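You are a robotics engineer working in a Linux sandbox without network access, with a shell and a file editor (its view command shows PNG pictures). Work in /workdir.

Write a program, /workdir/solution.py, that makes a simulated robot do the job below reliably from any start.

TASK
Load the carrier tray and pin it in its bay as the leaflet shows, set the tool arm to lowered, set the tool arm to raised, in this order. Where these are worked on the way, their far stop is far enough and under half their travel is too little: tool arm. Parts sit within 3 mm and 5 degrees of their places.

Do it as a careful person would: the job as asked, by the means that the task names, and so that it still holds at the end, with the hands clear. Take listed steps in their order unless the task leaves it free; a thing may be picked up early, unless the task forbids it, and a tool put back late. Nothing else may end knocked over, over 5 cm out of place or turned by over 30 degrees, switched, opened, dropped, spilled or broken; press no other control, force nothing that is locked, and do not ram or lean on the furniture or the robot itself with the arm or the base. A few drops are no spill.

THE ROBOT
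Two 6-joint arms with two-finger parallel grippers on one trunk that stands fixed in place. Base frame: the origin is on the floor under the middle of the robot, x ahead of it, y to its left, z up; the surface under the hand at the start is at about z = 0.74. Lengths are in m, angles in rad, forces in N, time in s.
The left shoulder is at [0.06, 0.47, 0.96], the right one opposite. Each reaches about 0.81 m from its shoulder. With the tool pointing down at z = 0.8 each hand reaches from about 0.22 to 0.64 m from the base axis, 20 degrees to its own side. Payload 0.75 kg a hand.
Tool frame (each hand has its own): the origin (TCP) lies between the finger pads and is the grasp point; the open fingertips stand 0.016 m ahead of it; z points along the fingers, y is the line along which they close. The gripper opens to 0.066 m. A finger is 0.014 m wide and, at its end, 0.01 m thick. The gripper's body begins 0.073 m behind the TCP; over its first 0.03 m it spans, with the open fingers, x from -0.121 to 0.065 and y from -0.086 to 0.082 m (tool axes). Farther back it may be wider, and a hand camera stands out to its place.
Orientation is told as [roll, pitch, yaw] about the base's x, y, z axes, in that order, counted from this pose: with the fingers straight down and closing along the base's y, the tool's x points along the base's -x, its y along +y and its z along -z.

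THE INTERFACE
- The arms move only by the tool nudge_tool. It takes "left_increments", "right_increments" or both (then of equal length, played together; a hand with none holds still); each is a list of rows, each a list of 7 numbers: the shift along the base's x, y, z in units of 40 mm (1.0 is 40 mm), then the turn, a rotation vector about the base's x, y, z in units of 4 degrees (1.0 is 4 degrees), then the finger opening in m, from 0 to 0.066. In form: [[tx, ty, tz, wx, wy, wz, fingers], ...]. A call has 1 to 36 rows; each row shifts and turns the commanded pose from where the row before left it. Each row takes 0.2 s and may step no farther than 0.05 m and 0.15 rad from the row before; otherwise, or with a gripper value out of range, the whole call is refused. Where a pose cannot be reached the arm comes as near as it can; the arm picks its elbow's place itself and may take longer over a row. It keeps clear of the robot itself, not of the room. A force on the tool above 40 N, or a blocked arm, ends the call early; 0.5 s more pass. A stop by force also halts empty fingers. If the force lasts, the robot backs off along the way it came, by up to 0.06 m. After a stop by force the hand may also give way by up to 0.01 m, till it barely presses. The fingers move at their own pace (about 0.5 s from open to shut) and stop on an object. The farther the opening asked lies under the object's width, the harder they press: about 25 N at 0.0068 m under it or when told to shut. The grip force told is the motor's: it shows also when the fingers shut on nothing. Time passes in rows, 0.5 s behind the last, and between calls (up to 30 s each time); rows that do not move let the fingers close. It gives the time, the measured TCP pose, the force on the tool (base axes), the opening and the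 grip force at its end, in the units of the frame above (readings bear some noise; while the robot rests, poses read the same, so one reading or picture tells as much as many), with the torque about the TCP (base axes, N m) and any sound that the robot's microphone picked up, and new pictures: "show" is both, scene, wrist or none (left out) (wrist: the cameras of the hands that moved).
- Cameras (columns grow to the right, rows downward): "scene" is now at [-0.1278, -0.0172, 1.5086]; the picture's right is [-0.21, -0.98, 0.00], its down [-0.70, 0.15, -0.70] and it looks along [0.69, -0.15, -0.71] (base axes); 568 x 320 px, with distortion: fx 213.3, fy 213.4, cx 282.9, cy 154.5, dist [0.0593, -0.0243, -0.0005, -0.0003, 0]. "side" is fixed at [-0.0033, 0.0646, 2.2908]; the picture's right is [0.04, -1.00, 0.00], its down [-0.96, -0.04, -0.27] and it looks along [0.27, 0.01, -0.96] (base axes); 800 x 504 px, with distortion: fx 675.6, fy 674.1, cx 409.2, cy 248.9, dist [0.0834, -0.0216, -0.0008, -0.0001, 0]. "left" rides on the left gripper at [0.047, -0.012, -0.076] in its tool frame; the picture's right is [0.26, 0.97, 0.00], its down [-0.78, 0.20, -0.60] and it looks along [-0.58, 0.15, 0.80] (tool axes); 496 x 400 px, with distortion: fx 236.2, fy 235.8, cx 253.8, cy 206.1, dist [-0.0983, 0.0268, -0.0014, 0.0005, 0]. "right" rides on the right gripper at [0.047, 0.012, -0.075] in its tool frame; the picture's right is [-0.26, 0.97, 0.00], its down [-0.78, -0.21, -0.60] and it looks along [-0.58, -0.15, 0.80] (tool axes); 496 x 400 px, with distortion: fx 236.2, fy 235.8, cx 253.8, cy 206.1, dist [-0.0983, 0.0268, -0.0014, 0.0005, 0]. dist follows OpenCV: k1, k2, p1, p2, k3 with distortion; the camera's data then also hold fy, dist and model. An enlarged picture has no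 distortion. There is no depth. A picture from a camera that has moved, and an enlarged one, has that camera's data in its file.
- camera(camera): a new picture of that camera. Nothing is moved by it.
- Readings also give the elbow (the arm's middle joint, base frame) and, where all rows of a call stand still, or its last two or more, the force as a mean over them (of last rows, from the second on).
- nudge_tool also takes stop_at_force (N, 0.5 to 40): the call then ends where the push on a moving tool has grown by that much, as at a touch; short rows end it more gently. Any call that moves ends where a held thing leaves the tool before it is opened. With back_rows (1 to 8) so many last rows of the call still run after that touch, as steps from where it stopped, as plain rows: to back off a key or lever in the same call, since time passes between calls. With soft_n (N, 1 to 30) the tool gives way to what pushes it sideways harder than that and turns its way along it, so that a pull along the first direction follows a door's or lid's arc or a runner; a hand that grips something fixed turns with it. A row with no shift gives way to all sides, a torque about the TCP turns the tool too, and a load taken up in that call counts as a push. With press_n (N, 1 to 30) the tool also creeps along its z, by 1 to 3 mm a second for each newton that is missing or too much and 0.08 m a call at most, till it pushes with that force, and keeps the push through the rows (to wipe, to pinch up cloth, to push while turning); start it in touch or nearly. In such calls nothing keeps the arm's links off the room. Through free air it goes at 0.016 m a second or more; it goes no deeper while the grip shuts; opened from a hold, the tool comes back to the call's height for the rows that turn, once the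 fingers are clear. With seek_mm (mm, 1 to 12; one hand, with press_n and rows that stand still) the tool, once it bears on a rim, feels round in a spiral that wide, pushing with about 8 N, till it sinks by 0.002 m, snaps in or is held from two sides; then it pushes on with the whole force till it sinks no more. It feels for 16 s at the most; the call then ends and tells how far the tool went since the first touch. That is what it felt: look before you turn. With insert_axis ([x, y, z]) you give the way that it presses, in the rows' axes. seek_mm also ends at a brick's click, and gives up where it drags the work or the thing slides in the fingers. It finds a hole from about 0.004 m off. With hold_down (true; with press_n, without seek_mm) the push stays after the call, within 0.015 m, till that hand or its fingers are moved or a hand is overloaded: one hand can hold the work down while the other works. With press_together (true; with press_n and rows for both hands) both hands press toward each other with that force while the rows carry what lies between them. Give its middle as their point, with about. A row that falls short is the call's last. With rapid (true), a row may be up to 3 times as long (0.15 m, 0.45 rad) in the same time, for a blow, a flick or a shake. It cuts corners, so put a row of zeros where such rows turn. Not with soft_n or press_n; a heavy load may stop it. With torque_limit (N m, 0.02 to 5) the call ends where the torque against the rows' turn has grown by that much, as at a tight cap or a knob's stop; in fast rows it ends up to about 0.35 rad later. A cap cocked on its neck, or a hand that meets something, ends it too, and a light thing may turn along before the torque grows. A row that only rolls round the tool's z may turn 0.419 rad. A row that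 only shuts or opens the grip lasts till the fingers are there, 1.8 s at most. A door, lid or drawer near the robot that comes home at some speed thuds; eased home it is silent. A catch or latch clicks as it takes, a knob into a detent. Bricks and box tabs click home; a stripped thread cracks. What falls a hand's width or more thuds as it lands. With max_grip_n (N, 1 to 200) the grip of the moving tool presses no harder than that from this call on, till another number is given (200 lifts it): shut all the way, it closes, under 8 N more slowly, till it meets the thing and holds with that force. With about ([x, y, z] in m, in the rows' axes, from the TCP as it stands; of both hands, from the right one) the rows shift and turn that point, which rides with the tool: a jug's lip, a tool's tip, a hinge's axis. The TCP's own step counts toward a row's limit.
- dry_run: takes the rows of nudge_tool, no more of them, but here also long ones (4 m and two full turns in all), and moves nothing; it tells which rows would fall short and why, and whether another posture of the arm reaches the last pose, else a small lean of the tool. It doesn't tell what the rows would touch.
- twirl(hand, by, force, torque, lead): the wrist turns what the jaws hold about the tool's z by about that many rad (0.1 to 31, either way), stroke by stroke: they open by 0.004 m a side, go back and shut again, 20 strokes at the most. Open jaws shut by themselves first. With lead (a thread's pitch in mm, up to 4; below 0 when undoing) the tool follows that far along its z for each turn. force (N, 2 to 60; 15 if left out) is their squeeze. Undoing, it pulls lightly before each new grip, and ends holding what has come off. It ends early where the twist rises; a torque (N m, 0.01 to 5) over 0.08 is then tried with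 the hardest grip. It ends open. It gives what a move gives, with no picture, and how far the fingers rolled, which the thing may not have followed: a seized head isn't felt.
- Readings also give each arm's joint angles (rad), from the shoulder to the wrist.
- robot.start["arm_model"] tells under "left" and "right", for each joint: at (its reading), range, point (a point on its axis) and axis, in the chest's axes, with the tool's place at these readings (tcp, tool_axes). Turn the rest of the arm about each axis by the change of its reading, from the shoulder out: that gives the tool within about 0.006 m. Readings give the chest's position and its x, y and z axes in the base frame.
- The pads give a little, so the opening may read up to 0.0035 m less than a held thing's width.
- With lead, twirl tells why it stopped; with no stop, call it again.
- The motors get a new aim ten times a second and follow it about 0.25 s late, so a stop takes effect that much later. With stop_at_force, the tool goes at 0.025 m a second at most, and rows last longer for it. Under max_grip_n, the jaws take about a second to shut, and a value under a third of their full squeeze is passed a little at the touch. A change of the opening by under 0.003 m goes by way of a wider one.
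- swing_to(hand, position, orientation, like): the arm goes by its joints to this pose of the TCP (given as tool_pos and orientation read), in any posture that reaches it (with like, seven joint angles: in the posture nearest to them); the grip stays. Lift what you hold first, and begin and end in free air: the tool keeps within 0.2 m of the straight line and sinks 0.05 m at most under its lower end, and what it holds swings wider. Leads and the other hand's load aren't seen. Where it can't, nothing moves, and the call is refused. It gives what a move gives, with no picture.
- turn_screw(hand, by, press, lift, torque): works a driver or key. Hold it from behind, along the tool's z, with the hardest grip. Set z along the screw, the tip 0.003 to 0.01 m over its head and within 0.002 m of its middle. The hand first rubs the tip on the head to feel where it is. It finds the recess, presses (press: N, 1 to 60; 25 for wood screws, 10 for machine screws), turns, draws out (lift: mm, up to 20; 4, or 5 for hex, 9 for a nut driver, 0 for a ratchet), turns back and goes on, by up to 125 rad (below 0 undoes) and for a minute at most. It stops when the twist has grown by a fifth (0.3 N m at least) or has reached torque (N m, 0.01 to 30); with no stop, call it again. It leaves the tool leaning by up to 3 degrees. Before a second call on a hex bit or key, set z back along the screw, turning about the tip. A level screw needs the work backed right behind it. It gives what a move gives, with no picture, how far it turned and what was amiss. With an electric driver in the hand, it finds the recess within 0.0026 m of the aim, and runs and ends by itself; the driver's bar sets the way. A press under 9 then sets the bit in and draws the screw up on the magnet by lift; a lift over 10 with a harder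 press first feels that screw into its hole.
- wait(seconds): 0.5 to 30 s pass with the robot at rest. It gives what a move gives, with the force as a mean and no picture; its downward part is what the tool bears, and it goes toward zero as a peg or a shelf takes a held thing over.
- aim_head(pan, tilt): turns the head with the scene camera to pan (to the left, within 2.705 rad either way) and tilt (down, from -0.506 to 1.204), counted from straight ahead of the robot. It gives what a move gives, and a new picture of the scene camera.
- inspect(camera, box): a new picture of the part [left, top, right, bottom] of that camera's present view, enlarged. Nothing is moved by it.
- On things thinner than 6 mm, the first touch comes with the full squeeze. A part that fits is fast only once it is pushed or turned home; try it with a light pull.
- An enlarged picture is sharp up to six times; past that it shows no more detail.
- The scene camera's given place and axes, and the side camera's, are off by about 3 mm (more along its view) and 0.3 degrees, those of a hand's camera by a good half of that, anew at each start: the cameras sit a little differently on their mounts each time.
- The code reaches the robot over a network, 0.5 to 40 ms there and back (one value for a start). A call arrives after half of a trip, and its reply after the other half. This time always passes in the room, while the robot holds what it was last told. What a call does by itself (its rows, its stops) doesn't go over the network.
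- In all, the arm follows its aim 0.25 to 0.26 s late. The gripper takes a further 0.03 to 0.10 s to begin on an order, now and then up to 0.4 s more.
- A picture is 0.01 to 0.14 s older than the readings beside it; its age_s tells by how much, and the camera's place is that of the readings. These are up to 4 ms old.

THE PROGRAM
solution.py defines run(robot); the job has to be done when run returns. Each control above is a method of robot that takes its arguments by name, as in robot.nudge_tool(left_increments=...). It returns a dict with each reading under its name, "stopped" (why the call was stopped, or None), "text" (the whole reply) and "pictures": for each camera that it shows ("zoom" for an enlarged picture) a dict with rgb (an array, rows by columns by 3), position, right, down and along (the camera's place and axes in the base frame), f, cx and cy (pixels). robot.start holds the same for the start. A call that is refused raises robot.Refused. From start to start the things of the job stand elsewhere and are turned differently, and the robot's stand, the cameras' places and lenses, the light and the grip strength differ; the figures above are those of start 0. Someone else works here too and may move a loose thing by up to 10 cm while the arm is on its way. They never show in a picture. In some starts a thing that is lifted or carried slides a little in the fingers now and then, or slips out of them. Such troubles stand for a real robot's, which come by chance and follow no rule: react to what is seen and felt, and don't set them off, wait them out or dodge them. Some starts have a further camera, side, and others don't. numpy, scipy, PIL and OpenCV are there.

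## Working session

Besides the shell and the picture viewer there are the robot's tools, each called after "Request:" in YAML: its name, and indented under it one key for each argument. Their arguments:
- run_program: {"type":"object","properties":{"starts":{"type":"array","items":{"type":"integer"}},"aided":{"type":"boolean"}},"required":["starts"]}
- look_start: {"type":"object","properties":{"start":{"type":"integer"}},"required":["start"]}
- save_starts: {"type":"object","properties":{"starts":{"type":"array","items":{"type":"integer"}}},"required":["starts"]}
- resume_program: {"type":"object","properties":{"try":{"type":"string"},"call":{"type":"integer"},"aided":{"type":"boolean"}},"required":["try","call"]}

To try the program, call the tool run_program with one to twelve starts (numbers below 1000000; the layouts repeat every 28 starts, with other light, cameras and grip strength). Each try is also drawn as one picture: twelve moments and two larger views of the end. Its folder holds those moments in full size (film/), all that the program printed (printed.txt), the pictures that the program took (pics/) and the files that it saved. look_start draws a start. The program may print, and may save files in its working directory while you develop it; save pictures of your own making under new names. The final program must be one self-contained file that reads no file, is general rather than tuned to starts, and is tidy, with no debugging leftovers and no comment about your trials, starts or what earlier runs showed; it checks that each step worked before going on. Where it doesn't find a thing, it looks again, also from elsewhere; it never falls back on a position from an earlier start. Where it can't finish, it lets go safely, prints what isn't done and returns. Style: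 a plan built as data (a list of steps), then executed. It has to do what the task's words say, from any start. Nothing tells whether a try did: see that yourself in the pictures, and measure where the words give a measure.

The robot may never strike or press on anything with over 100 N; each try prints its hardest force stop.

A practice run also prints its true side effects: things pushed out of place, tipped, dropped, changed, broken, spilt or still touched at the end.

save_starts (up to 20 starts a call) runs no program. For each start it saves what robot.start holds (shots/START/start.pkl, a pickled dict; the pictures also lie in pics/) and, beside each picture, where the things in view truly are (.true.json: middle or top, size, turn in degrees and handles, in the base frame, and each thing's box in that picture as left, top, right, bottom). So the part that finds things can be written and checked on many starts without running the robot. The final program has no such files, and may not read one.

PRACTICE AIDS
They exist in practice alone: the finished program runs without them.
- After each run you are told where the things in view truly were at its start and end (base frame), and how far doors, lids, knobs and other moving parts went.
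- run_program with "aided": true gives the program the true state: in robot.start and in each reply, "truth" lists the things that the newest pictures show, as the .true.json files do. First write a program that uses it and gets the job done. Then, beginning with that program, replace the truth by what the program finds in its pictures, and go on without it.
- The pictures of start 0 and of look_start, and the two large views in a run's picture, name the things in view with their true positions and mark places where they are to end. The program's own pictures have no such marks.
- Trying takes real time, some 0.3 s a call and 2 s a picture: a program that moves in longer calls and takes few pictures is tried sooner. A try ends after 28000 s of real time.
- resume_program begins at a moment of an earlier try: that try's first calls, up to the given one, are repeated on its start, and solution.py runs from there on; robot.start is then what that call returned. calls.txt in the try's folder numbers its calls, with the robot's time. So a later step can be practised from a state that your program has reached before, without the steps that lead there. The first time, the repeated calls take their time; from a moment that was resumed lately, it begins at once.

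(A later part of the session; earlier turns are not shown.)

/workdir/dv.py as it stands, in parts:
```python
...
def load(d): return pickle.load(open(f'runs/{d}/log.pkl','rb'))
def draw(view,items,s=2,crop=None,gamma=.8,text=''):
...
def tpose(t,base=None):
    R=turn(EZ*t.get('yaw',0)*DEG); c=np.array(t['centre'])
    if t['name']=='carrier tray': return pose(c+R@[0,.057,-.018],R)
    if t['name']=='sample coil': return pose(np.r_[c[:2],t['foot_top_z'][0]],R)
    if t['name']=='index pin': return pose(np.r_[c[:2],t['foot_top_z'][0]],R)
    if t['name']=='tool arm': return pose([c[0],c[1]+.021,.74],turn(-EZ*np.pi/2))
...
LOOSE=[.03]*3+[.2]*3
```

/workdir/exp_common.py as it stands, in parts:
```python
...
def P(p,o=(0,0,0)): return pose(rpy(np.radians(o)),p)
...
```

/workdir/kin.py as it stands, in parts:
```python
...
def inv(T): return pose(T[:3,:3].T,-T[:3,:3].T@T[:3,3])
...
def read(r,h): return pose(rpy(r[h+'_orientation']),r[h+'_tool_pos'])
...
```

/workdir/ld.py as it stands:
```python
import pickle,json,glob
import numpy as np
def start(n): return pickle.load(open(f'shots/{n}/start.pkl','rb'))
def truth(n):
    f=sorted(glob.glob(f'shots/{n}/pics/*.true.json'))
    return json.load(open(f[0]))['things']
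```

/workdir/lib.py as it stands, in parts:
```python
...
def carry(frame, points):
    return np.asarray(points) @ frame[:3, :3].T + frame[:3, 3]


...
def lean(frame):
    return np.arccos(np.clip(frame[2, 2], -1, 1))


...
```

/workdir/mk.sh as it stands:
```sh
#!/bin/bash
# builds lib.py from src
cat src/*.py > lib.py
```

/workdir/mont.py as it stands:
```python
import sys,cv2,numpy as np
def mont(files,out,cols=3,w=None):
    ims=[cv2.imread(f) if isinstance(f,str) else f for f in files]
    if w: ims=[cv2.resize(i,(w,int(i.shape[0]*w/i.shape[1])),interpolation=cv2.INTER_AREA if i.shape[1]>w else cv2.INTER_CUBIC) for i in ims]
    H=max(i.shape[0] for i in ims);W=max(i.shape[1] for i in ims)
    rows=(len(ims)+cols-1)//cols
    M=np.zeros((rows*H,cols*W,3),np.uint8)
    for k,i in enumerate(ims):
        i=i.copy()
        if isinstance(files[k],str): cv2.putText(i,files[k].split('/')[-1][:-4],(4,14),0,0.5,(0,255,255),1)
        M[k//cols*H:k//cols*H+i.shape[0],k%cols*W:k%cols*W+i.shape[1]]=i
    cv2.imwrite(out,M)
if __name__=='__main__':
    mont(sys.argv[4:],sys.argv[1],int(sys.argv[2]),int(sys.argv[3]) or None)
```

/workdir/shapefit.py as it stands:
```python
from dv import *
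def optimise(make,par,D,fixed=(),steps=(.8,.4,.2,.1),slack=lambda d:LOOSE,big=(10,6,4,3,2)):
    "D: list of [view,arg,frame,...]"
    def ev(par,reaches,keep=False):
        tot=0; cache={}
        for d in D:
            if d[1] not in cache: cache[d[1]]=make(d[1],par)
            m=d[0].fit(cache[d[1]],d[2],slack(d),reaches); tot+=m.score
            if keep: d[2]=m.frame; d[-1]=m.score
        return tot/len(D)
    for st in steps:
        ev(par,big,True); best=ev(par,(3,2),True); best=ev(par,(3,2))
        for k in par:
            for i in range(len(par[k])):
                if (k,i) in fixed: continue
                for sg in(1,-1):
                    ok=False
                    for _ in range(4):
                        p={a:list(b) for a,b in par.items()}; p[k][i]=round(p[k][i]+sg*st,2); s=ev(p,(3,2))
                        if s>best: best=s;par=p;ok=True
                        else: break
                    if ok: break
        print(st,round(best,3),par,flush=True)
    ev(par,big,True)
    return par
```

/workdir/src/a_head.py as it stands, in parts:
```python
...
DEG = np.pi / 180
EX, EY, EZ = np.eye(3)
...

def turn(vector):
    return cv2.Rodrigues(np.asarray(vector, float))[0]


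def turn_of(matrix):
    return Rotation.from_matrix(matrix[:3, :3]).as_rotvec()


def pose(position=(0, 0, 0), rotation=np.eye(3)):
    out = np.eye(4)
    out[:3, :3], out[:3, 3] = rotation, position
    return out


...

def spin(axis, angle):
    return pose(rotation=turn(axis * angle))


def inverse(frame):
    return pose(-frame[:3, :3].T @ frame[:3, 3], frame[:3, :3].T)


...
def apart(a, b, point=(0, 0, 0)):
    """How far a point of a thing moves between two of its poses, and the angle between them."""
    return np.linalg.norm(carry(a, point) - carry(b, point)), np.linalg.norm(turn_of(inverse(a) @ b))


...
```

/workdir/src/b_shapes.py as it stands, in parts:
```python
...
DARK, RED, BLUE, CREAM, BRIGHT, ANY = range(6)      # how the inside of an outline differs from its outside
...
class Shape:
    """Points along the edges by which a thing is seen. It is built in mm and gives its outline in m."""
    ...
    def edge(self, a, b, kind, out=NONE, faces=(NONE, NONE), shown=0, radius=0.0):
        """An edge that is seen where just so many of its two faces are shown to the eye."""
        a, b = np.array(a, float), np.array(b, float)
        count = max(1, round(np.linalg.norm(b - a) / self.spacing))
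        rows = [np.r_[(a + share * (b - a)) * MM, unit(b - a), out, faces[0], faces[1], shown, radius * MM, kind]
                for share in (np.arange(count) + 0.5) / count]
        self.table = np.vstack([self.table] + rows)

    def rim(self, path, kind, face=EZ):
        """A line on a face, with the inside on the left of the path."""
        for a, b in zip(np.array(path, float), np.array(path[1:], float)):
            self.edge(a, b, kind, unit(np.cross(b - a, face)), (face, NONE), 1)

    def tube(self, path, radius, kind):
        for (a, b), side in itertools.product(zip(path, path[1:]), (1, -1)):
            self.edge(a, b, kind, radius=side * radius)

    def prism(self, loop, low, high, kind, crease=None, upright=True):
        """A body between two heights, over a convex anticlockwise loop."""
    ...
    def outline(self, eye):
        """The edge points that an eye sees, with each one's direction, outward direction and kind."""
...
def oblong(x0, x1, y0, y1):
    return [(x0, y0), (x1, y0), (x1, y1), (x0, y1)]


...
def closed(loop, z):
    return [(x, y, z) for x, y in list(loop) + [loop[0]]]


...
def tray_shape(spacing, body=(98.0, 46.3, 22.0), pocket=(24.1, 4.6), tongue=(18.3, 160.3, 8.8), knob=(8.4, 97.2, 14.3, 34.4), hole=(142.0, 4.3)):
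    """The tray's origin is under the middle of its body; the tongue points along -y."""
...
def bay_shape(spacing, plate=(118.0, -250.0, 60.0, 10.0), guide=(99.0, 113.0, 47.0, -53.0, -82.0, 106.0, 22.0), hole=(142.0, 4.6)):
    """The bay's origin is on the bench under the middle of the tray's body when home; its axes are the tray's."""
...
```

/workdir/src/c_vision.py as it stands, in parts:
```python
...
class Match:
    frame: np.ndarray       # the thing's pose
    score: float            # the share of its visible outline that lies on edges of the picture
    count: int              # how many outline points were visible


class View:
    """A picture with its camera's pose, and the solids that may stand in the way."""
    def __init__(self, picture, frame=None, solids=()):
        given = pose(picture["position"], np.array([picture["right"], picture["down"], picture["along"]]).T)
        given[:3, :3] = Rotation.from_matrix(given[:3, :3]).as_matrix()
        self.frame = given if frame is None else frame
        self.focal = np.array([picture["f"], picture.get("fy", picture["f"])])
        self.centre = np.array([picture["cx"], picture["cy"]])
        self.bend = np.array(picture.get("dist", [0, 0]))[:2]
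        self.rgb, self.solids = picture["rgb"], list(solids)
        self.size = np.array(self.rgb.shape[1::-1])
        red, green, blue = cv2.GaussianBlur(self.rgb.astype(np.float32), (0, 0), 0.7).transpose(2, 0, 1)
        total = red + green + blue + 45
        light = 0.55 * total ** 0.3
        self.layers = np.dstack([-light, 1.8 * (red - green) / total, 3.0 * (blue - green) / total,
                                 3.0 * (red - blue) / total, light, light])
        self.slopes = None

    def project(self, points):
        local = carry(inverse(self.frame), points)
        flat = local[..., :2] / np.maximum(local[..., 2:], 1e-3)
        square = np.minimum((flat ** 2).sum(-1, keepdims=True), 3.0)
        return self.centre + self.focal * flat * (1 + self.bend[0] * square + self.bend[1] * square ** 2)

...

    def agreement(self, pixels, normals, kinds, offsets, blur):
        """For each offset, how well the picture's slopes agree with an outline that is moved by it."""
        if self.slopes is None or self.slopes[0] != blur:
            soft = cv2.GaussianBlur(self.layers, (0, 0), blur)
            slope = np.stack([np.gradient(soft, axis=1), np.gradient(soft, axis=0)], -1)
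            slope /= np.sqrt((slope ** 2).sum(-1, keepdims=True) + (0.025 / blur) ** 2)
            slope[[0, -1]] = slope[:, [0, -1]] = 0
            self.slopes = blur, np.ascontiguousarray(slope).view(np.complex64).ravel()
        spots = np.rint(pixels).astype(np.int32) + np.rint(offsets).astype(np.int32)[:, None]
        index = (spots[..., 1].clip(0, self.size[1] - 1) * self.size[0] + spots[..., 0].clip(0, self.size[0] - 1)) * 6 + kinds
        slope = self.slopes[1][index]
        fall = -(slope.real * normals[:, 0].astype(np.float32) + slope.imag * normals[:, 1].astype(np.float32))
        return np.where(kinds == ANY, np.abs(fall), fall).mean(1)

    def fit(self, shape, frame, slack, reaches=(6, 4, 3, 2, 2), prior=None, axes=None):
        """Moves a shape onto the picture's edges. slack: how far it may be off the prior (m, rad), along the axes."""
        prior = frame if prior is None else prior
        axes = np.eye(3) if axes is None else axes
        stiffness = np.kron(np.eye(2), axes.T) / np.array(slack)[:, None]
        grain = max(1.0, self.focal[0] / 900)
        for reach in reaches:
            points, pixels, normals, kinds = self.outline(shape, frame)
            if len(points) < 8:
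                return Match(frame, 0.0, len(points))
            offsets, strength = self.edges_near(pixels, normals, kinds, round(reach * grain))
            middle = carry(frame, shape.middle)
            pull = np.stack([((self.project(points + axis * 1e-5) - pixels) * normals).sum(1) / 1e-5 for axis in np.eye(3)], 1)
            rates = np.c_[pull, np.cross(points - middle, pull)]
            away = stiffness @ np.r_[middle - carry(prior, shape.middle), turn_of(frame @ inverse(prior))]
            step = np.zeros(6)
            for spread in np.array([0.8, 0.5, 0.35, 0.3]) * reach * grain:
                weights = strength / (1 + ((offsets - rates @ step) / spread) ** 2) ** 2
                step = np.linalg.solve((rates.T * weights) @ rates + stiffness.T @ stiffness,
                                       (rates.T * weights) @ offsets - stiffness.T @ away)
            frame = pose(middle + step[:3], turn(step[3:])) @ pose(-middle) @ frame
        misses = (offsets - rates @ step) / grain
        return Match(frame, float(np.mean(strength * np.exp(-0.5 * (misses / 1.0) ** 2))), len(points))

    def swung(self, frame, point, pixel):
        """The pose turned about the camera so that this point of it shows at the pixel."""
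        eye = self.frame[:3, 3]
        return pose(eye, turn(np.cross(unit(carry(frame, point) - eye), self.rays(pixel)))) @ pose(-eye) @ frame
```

View /workdir/pics/m.png

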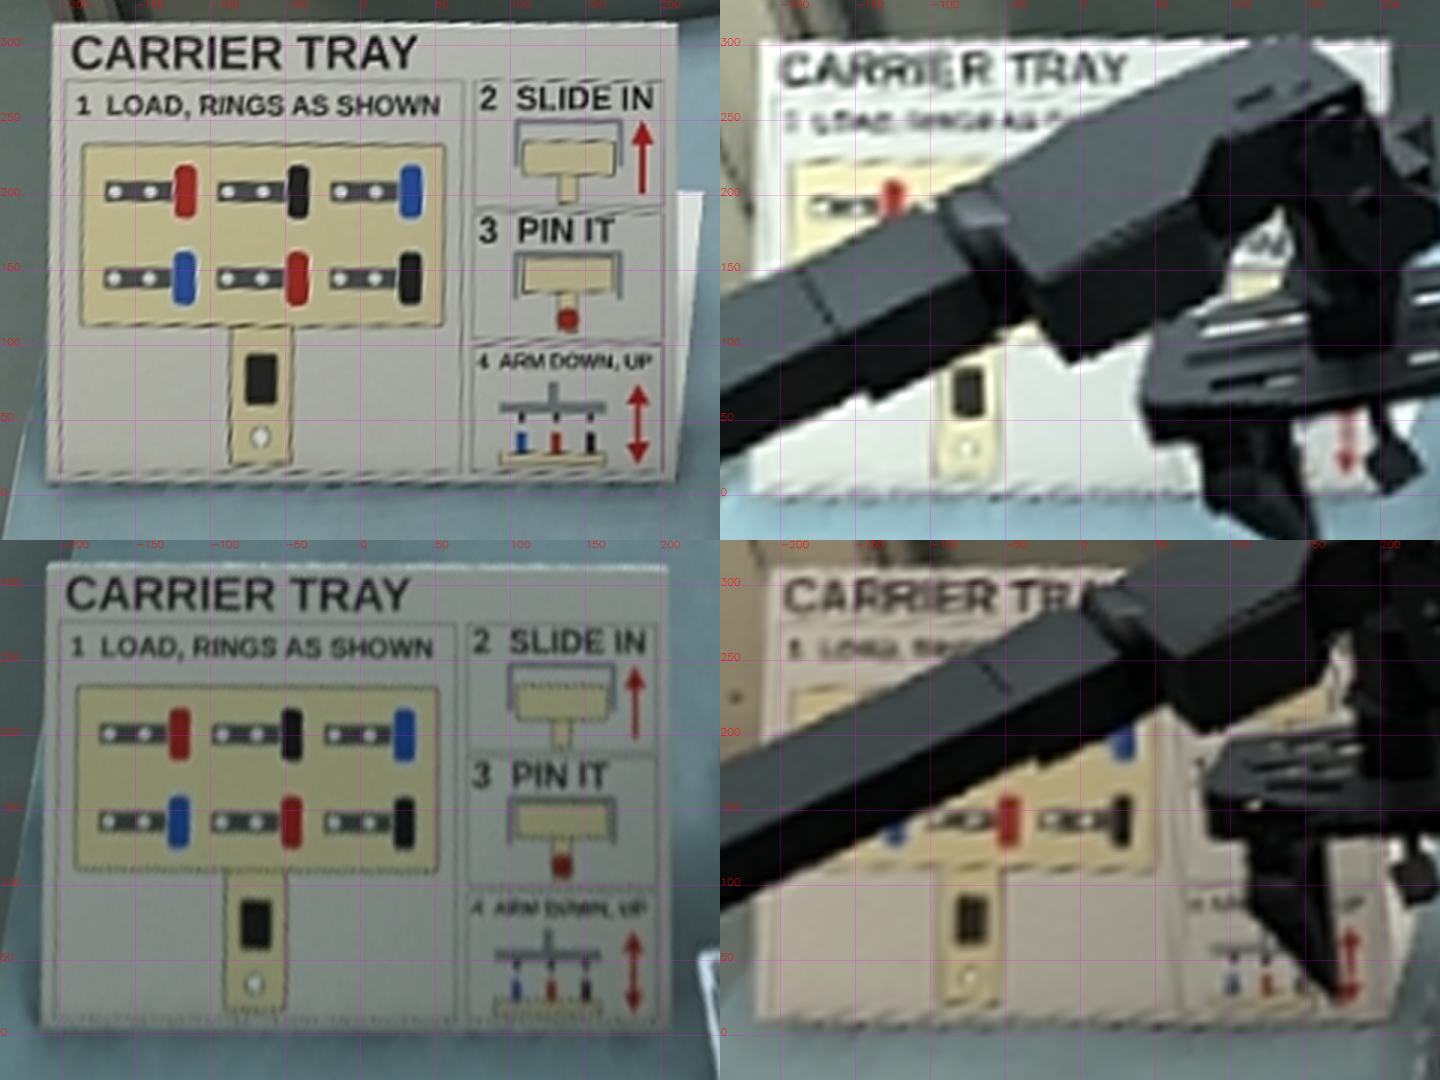

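```bash
cd /workdir; python - <<'E'
import re
s=open('src/a_head.py').read()
s=s.replace('''def pose(position=(0, 0, 0), rotation=np.eye(3)):
    out = np.eye(4)
    out[:3, :3], out[:3, 3] = rotation, position
    return out
''','''def pose(position=(0, 0, 0), rotation=np.eye(3)):
    out = np.zeros(np.broadcast_shapes(np.shape(position)[:-1], np.shape(rotation)[:-2]) + (4, 4))
    out[..., :3, :3], out[..., :3, 3], out[..., 3, 3] = rotation, position, 1
    return out
''')
s=s.replace('''def turn(vector):
    return cv2.Rodrigues(np.asarray(vector, float))[0]
''','''def turn(vectors):
    return Rotation.from_rotvec(vectors).as_matrix()
''')
s=s.replace('''def spin(axis, angle):
    return pose(rotation=turn(axis * angle))
''','''def spin(axis, angles):
    return pose(rotation=turn(np.multiply.outer(angles, axis)))


def motion(vector):
    return pose(vector[:3], turn(vector[3:]))
''')
open('src/a_head.py','w').write(s)
s=open('src/b_shapes.py').read()
s+='''

def head_shape(spacing, plate=(-68.0, 102.0, 36.0, 190.0, 203.0), handle=(169.0, 29.0, 198.0, 7.0)):
    """The tool arm's head with its handle, in the bay's axes, when raised."""
    shape = Shape((60, 0, 198), spacing)
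    shape.prism(oblong(plate[0], plate[1], -plate[2], plate[2]), plate[3], plate[4], ANY)
    reach, half, z, radius = handle
    shape.tube([(reach, 8 - half, z), (reach, half - 8, z)], radius, DARK)
    for y in (-half, half):
        shape.tube([(plate[1] + 4, y, z), (reach - 8, y, z)], radius, DARK)
    return shape


def leaflet_shape(spacing, card=(210.0, 305.0), body=(-186.0, 55.0, 108.0, 228.0), tongue=(-88.0, -45.0, 14.0), knob=(-77.0, -56.0, 55.0, 88.0)):
    """The printed face of the leaflet, from the middle of its lower edge."""
    shape = Shape((-40, 150, 0), spacing)
    shape.rim(closed(oblong(-card[0], card[0], 0, card[1]), 0), ANY)
    shape.rim(closed(oblong(*body), 0), CREAM)
    shape.rim(closed(oblong(*tongue, body[2]), 0)[:3], CREAM)
    shape.rim(closed(oblong(*tongue, body[2]), 0)[3:], CREAM)
    shape.rim(closed(oblong(*knob), 0), DARK)
    return shape
'''
open('src/b_shapes.py','w').write(s)
s=open('src/c_vision.py').read()
a=s.index('    def agreement('); b=s.index('    def fit(')
s=s[:a]+'''    def sample(self, image, points):
        pixels = np.rint(self.project(points)).astype(int).clip(0, self.size - 1)
        return image[pixels[..., 1], pixels[..., 0]]

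    def stands_out(self, kind, width):
        """How much each pixel has more of this kind than what lies around it."""
        return cv2.morphologyEx(np.ascontiguousarray(self.layers[..., kind]), cv2.MORPH_TOPHAT, np.ones((width, width)))

    def slopes(self, blur):
        """The direction in which each layer rises, as complex numbers no longer than 1."""
        soft = cv2.GaussianBlur(self.layers, (0, 0), blur)
        slope = (np.gradient(soft, axis=1) + 1j * np.gradient(soft, axis=0)).astype(np.complex64)
        slope[[0, -1]] = slope[:, [0, -1]] = 0
        return slope / np.sqrt(np.abs(slope) ** 2 + (0.025 / blur) ** 2)

    def search(self, shape, attitudes, spots, blur, count=1, spacing=0.01):
        """Tries the shape in every attitude at every spot, and gives the best poses that lie apart."""
        if not len(spots):
            return []
        slopes, middle = self.slopes(blur), spots.mean(0)
        outlines = [self.outline(shape, pose(middle) @ attitude, clip=False) for attitude in attitudes]
        points, _, normals, kinds = (np.concatenate(part) for part in zip(*outlines))
        inward = (-normals[:, 0] + 1j * normals[:, 1]).astype(np.complex64)
        sizes = np.array([len(outline[0]) for outline in outlines])
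        pixels = self.project(spots)
        cells = np.unique(pixels // (0.04 * self.focal), axis=0, return_inverse=True)[1].ravel()
        merits = np.zeros((len(spots), len(attitudes)), np.float32)
        for cell in range(cells.max() + 1):
            rows = np.flatnonzero(cells == cell)
            centre = spots[rows].mean(0)
            drawn = np.rint(self.project(points - middle + centre)).astype(np.int32)
            moved = np.rint(pixels[rows] - self.project(centre)).astype(np.int32)[:, None]
            across, down = ((drawn[:, k] + moved[..., k]).clip(0, self.size[k] - 1) for k in (0, 1))
            fall = (slopes.take((down * self.size[0] + across) * slopes.shape[2] + kinds) * inward).real
            merits[rows] = np.add.reduceat(np.where(kinds == ANY, np.abs(fall) - 0.2, fall), sizes.cumsum() - sizes, 1) / sizes
        best, found = merits.max(1), []
        for _ in range(count):
            row = best.argmax()
            if best[row] > 0.1:
                found.append(pose(spots[row]) @ attitudes[merits[row].argmax()])
                best[np.linalg.norm(spots - spots[row], axis=1) < spacing] = 0
        return found

'''+s[b:]
s=s.replace("        self.slopes = None\n","")
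s=s.replace('''    count: int              # how many outline points were visible
''','''    seen: float             # the share of its outline that is in view
    doubt: np.ndarray       # the covariance of the pose's shift and turn
''')
s=s.replace('''            if len(points) < 8:
                return Match(frame, 0.0, len(points))''','''            if len(points) < 8:
                return Match(frame, 0.0, 0.0, np.eye(6))''')
s=s.replace('''                step = np.linalg.solve((rates.T * weights) @ rates + stiffness.T @ stiffness,
                                       (rates.T * weights) @ offsets - stiffness.T @ away)''','''                doubt = np.linalg.inv((rates.T * weights) @ rates + stiffness.T @ stiffness)
                step = doubt @ ((rates.T * weights) @ offsets - stiffness.T @ away)''')
s=s.replace('''        return Match(frame, float(np.mean(strength * np.exp(-0.5 * (misses / 1.0) ** 2))), len(points))''','''        whole = len(self.outline(shape, frame, clip=False)[0])
        return Match(frame, float(np.mean(strength * np.exp(-0.5 * misses ** 2))), len(points) / whole, doubt)''')
a=s.index('\n    def swung(')
s=s[:a]
open('src/c_vision.py','w').write(s)
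E
./mk.sh
cat > t10.py <<'E'
from dv import *
import time
def grid(xs,ys,step,z):
    X,Y=np.meshgrid(np.arange(*xs,step),np.arange(*ys,step)); return np.c_[X.ravel(),Y.ravel(),np.full(X.size,z)]
ims=[]
for n in (0,1,2,7,8,9):
    L=load(f'006_start{n}'); P=[e for e in L if e['kind']=='pic']; v=View(P[0]['pic']); T={t['name']:t for e in P for t in e['truth'] or []}
    if n==0: print([(e['tag'],None if e['box'] is None else np.round(e['box'])) for e in P])
    t0=time.time(); items=[]
    for name,shape,att,spots in (('tool arm',bay_shape(12),spin(EZ,(np.arange(-15,16,5)-90)*DEG),grid((.35,.75),(-.3,.3),.005,.74)),
            ('carrier tray',tray_shape(14),spin(EZ,np.arange(0,360,6)*DEG),grid((.22,.7),(-.6,.7),.007,.74)),
            ('leaflet',leaflet_shape(20),spin(EZ,(np.arange(-35,36,4)-90)*DEG)@spin(EX,61*DEG),grid((.45,.85),(-.1,.65),.006,.74))):
        F=v.search(shape,att,spots,1.0,4,.02); M=sorted([v.fit(shape,f,[.02,.02,.004,.02,.02,.1],(3,2,2)) for f in F],key=lambda m:-m.score)
        E=inverse(tpose(T[name]))@M[0].frame if name in T and name!='leaflet' else M[0].frame
        print(n,name,[round(m.score,2) for m in M],E[:3,3]*1000,turn_of(E)/DEG,round(time.time()-t0,1)); items.append((shape,M[0].frame))
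    ims.append(draw(v,items,3,crop=25))
mont(ims[:4],'pics/m.png',2,800)
E
rm -f pics/m.png; timeout 300 python t10.py
```

```text
[('over', None), ('tile', array([135., 145., 251., 210.])), ('tile', array([225., 145., 341., 210.])), ('tile', array([315., 145., 431., 210.])), ('tile', array([144., 103., 260., 168.])), ('tile', array([225., 103., 341., 168.])), ('tile', array([307., 103., 423., 168.])), ('machine', array([193.,  43., 373., 144.])), ('leaflet', array([146.,  45., 286., 124.]))]
0 tool arm [0.85, 0.78, 0.62, 0.57] [-7.05  8.15 -6.33] [-1.15  0.05  0.15] 0.6
0 carrier tray [0.93, 0.93, 0.43, 0.4] [6.91 0.86 0.5 ] [ 0.03 -0.42 -0.15] 5.0
0 leaflet [0.81, 0.81, 0.79, 0.78] [655.09 369.54 736.86] [ 48.91 -45.62 -78.47] 5.8
1 tool arm [0.88, 0.88, 0.88, 0.4] [ 6.51  4.31 -0.25] [-0.72 -0.1  -0.19] 0.6
1 carrier tray [0.88, 0.88, 0.51, 0.43] [-4.38  5.58  1.45] [0.05 0.56 0.2 ] 4.1
1 leaflet [0.81, 0.81, 0.8, 0.8] [635.43 249.4  740.79] [ 49.44 -44.83 -77.12] 4.7
2 tool arm [0.93, 0.93, 0.93, 0.46] [ 5.74  3.63 -0.07] [-0.5  -0.06 -0.12] 0.4
2 carrier tray [0.84, 0.84, 0.51, 0.42] [-4.83 -1.98  1.15] [-0.57  0.23 -0.63] 4.3
2 leaflet [0.77, 0.77, 0.77, 0.77] [723.49 309.87 740.  ] [ 47.02 -48.78 -84.65] 4.9
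7 tool arm [0.9, 0.89, 0.57, 0.44] [ 1.03  2.95 -2.29] [-0.91  0.07  0.13] 0.6
7 carrier tray [0.86, 0.86, 0.41, 0.36] [ 0.67 -1.    1.  ] [ 0.02 -0.5  -0.18] 3.7
7 leaflet [0.78, 0.77, 0.77, 0.76] [683.88 265.67 739.46] [ 49.41 -44.59 -76.32] 4.4
8 tool arm [0.86, 0.86, 0.48, 0.39] [ 1.79  3.34 -0.51] [-0.78 -0.07 -0.1 ] 0.5
8 carrier tray [0.91, 0.91, 0.91, 0.41] [1.54 0.77 2.46] [ 0.25 -0.38  0.22] 4.6
8 leaflet [0.78, 0.77, 0.77, 0.76] [636.48 283.67 743.36] [ 53.19 -37.48 -63.81] 5.3
9 tool arm [0.89, 0.88, 0.54, 0.41] [-2.05 -0.12 -3.07] [-0.77  0.24  0.05] 0.5
9 carrier tray [0.9, 0.9, 0.9, 0.35] [ 1.66 -4.    0.42] [-0.22  0.36 -0.46] 3.9
9 leaflet [0.79, 0.78, 0.78, 0.76] [675.86 368.79 738.45] [ 49.88 -43.79 -76.05] 4.7
```

View /workdir/pics/m.png

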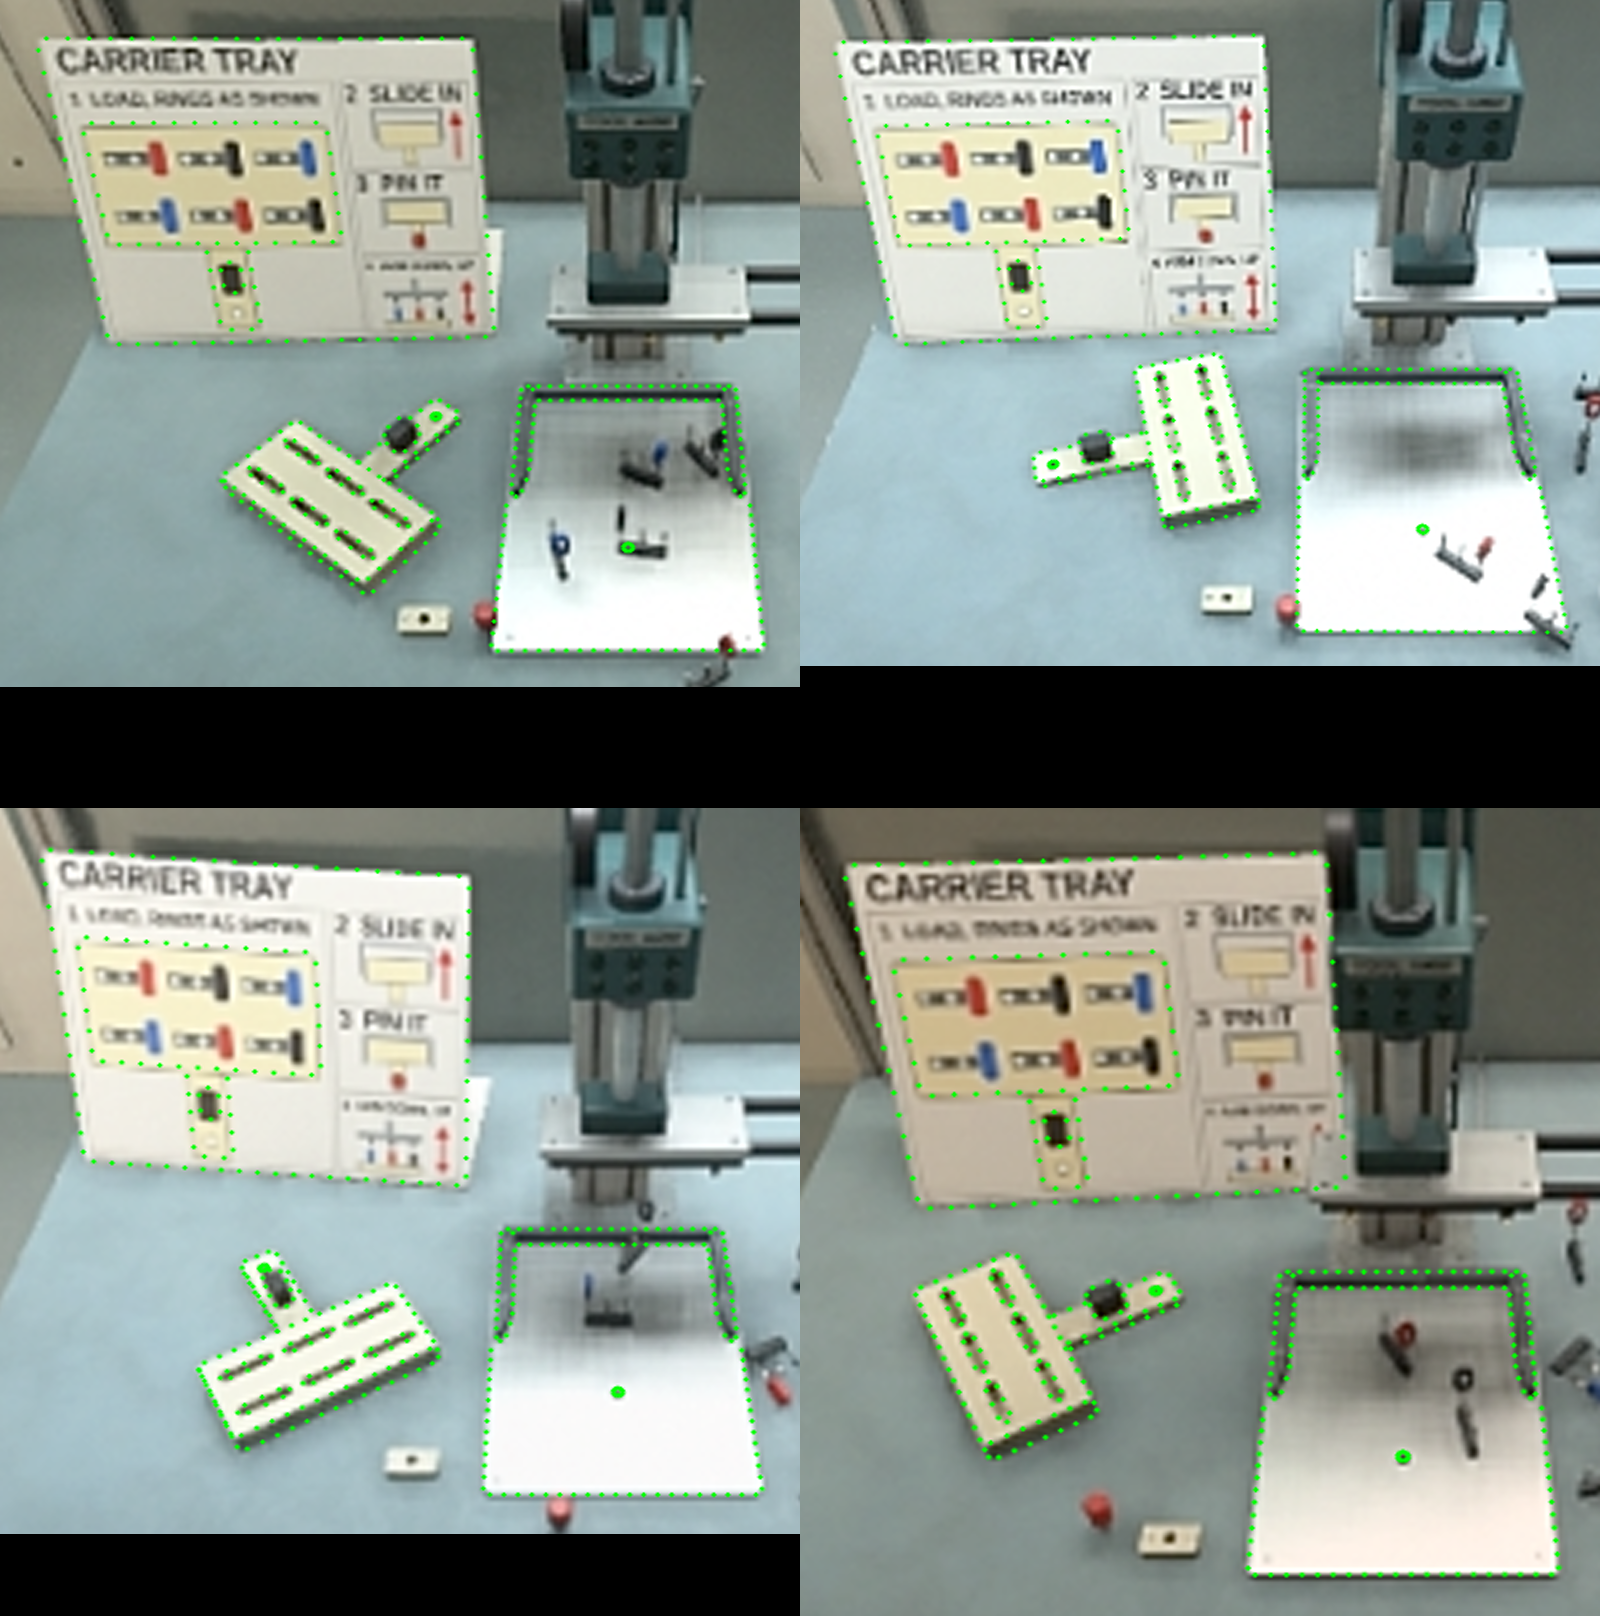

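```bash
cd /workdir; cat > t11.py <<'E'
from shapefit import *
import ld,glob,json,sys
which=sys.argv[1]
def items(n): return [t for f in glob.glob(f'shots/{n}/pics/*.true.json') for t in json.load(open(f))['things']]
def grid(c,r,step):
    X,Y=np.meshgrid(np.arange(-r,r,step),np.arange(-r,r,step)); return c+np.c_[X.ravel(),Y.ravel(),0*X.ravel()]
D=[]
V=[]
for n in (0,1,2,7,8,9):
    L=load(f'006_start{n}'); P=[e for e in L if e['kind']=='pic']
    V+=[(n,e['tag'],View(e['pic'])) for e in P[1:]]
for n in (1,9):
    V+=[(n,e['tag'],View(e['pic'])) for e in load(f'007_start{n}') if e['kind']=='pic' and e['cam'] in('scene','side')]
if which in('bay','head'):
    make=bay_shape if which=='bay' else head_shape
    V=[x for x in V if x[1] in('machine','plate')]+[(n,'side',View(ld.start(n)['pictures']['side'])) for n in (1,16,22,3,4,5,6,10,11,13,14,15)]
    for n,tag,v in V:
        B=tpose([t for t in items(n) if t['name']=='tool arm'][0]); sh=make(6)
        F=v.search(sh,[pose(rotation=B[:3,:3])],grid(B[:3,3],.02,.001),1.5)
        if not F: continue
        m=v.fit(sh,F[0],[.01,.01,.003,.004,.004,.006]); print(n,tag,round(m.score,2),round(m.seen,2),(inverse(B)@m.frame)[:3,3]*1000)
        if m.score>.4 and m.seen>.5: D.append([v,0,m.frame,B,0])
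    import inspect
    par={k:list(p.default) for k,p in inspect.signature(make).parameters.items() if k!='spacing'}
    class Pinned(View): pass
    for d in D:
        v=d[0]; B=d[3]
        v.fit=(lambda v,B:lambda sh,F,sl,re:View.fit(v,sh,F,sl,re,B))(v,B)
    par=optimise(lambda a,p:make(6,**p),par,D,steps=(1.5,.8,.4),slack=lambda d:[.02,.02,.02,.002,.002,.004],big=(4,3,2))
    E=np.array([np.r_[(inverse(d[3])@d[2])[:3,3]*1000,turn_of(inverse(d[3])@d[2])/DEG] for d in D]); print(E.mean(0),E.std(0))
    mont([draw(d[0],[(make(6,**par),d[2])],2,crop=20,text='%.2f'%d[-1]) for d in D[4:10]],f'pics/{which}.png',3,600)
if which=='leaf':
    for n,tag,v in V:
        if tag!='leaflet': continue
        X,Y=np.meshgrid(np.arange(.55,.8,.004),np.arange(.15,.45,.004))
        sh=leaflet_shape(10); F=v.search(sh,spin(EZ,(np.arange(-20,21,2)-90)*DEG)@spin(EX,61*DEG),np.c_[X.ravel(),Y.ravel(),0*X.ravel()+.74],3)
        m=v.fit(sh,F[0],LOOSE); D.append([v,0,m.frame,0])
    par=dict(card=[210,305],body=[-186,55,108,228],tongue=[-88,-45,14],knob=[-77,-56,55,88])
    par=optimise(lambda a,p:leaflet_shape(10,**p),par,D,fixed=[('card',0)],steps=(1.5,.8,.4))
    print([(lean(d[2])/DEG,d[2][2,3]) for d in D])
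    for d in D[:2]:
        X,Y=np.meshgrid(np.arange(-200,70,.5),np.arange(240,100,-.5)); g=d[0].sample(d[0].layers[...,0],carry(d[2],np.stack([X,Y,0*X],-1)*MM))
        k=(g>np.percentile(g,80)).astype(np.uint8); k=cv2.morphologyEx(k,cv2.MORPH_OPEN,np.ones((50,10)))
        print((cv2.connectedComponentsWithStats(k)[3][1:]*[.5,-.5]+[-200,240]).T)
E
(timeout 500 python t11.py bay > o1.txt; timeout 200 python t11.py leaf > o3.txt) & timeout 500 python t11.py head > o2.txt; wait; cat o1.txt o2.txt o3.txt | cut -c1-250
```

```text
0 machine 0.78 0.33 [-5.82 -6.58 -2.75]
1 machine 0.69 0.32 [8.31 3.6  0.83]
2 machine 0.8 0.5 [7.28 3.88 2.9 ]
7 machine 0.74 0.37 [ 2.35 -0.3   0.12]
8 machine 0.77 0.35 [3.09 0.73 1.9 ]
9 machine 0.78 0.41 [-0.89 -3.13 -0.93]
1 plate 0.64 1.0 [ 0.52 10.43 -4.34]
1 plate 0.76 1.0 [7.41 5.08 1.17]
9 plate 0.71 1.0 [-2.    2.43 -4.32]
9 plate 0.76 1.0 [-0.78 -6.93  0.2 ]
1 side 0.59 1.0 [-0.18 10.96 -0.98]
16 side 0.53 1.0 [-2.64  0.55 -0.02]
22 side 0.56 1.0 [ -1.17 -11.94  -0.48]
3 side 0.52 1.0 [ 3.11  3.17 -1.14]
4 side 0.63 1.0 [ 0.59  3.65 -2.5 ]
5 side 0.56 1.0 [ -7.16 -10.13   1.18]
6 side 0.55 1.0 [ 0.07  9.8  -0.4 ]
10 side 0.59 1.0 [ 3.69 -2.3  -1.12]
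11 side 0.52 1.0 [-4.59  8.77 -0.86]
13 side 0.6 1.0 [-0.2   4.14 -0.94]
14 side 0.54 1.0 [-2.82  0.49 -0.64]
15 side 0.54 1.0 [0.15 8.84 0.03]
1.5 0.655 {'plate': [118.0, -247.0, 60.0, 8.5], 'guide': [100.5, 113.0, 47.0, -51.5, -80.5, 106.0, 23.5], 'hole': [143.5, 4.6]}
0.8 0.669 {'plate': [118.8, -247.0, 60.0, 8.5], 'guide': [100.5, 113.0, 47.0, -49.1, -79.7, 106.8, 23.5], 'hole': [143.5, 4.6]}
0.4 0.672 {'plate': [118.8, -247.0, 60.0, 8.5], 'guide': [100.1, 113.4, 47.4, -49.1, -79.7, 106.8, 23.5], 'hole': [143.5, 4.6]}
[ 0.2   2.75 -7.61 -0.    0.    0.02] [ 4.52  4.13 12.85  0.02  0.02  0.06]
0 machine 0.62 1.0 [-4.55 -3.93 -1.56]
1 machine 0.7 1.0 [6.5  2.47 2.63]
2 machine 0.71 1.0 [6.1  2.22 2.99]
7 machine 0.7 1.0 [1.82 0.99 0.45]
8 machine 0.68 1.0 [2.51 1.04 1.49]
9 machine 0.55 1.0 [ -0.09 -12.77   2.81]
1 plate 0.86 0.6 [ 1.63  5.53 -3.9 ]
9 plate 0.8 1.0 [-1.91 -4.46 -0.61]
1 side 0.85 1.0 [ 0.73  6.   -2.27]
16 side 0.7 1.0 [-2.77  3.11 -0.27]
22 side 0.91 1.0 [-1.09 -2.79 -0.52]
3 side 0.71 1.0 [ 3.1   2.55 -0.52]
4 side 0.74 1.0 [ 1.43  0.34 -0.84]
5 side 0.87 1.0 [-6.33 -0.26  0.56]
6 side 0.81 1.0 [ 1.06  4.37 -1.  ]
10 side 0.66 1.0 [ 3.58 -1.62 -2.56]
11 side 0.87 1.0 [-2.86  3.67 -2.36]
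13 side 0.74 1.0 [ 0.75  0.82 -1.13]
14 side 0.82 1.0 [-2.79 -4.71 -0.61]
15 side 0.72 1.0 [-0.14 -0.03 -0.24]
1.5 0.793 {'plate': [-74.0, 102.0, 36.0, 191.5, 203.0], 'handle': [169.0, 29.0, 198.0, 7.0]}
0.8 0.805 {'plate': [-73.2, 102.0, 36.0, 190.7, 202.2], 'handle': [169.8, 28.2, 198.0, 7.0]}
0.4 0.815 {'plate': [-73.2, 102.4, 36.4, 191.5, 202.2], 'handle': [169.8, 28.6, 198.4, 6.6]}
[  3.11   5.79 -15.35   0.     0.     0.01] [ 5.88 11.94 14.67  0.01  0.03  0.15]
1.5 0.82 {'card': [210, 306.5], 'body': [-186, 55, 108, 228], 'tongue': [-88, -46.5, 14], 'knob': [-77, -57.5, 58.0, 89.5]}
0.8 0.851 {'card': [210, 306.5], 'body': [-186, 54.2, 107.2, 228], 'tongue': [-88.8, -46.5, 15.6], 'knob': [-77.8, -57.5, 56.4, 89.5]}
0.4 0.887 {'card': [210, 306.1], 'body': [-185.6, 54.6, 107.2, 228], 'tongue': [-88.8, -46.5, 15.6], 'knob': [-77.8, -57.5, 56.8, 89.5]}
[(np.float64(60.00529865749232), np.float64(0.7353137348521658)), (np.float64(60.13365743722326), np.float64(0.7415764082809864)), (np.float64(60.2142458410063), np.float64(0.7405852551812743)), (np.float64(59.808227890452244), np.float64(0.735762433
[[-119.03  -43.5    31.98  -43.5  -118.99   32.24]
 [ 195.71  195.39  195.36  138.79  138.76  138.57]]
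[[ -43.46 -118.99   32.47 -119.    -43.51   32.25]
 [ 195.78  195.83  195.53  138.73  138.72  138.55]]
```

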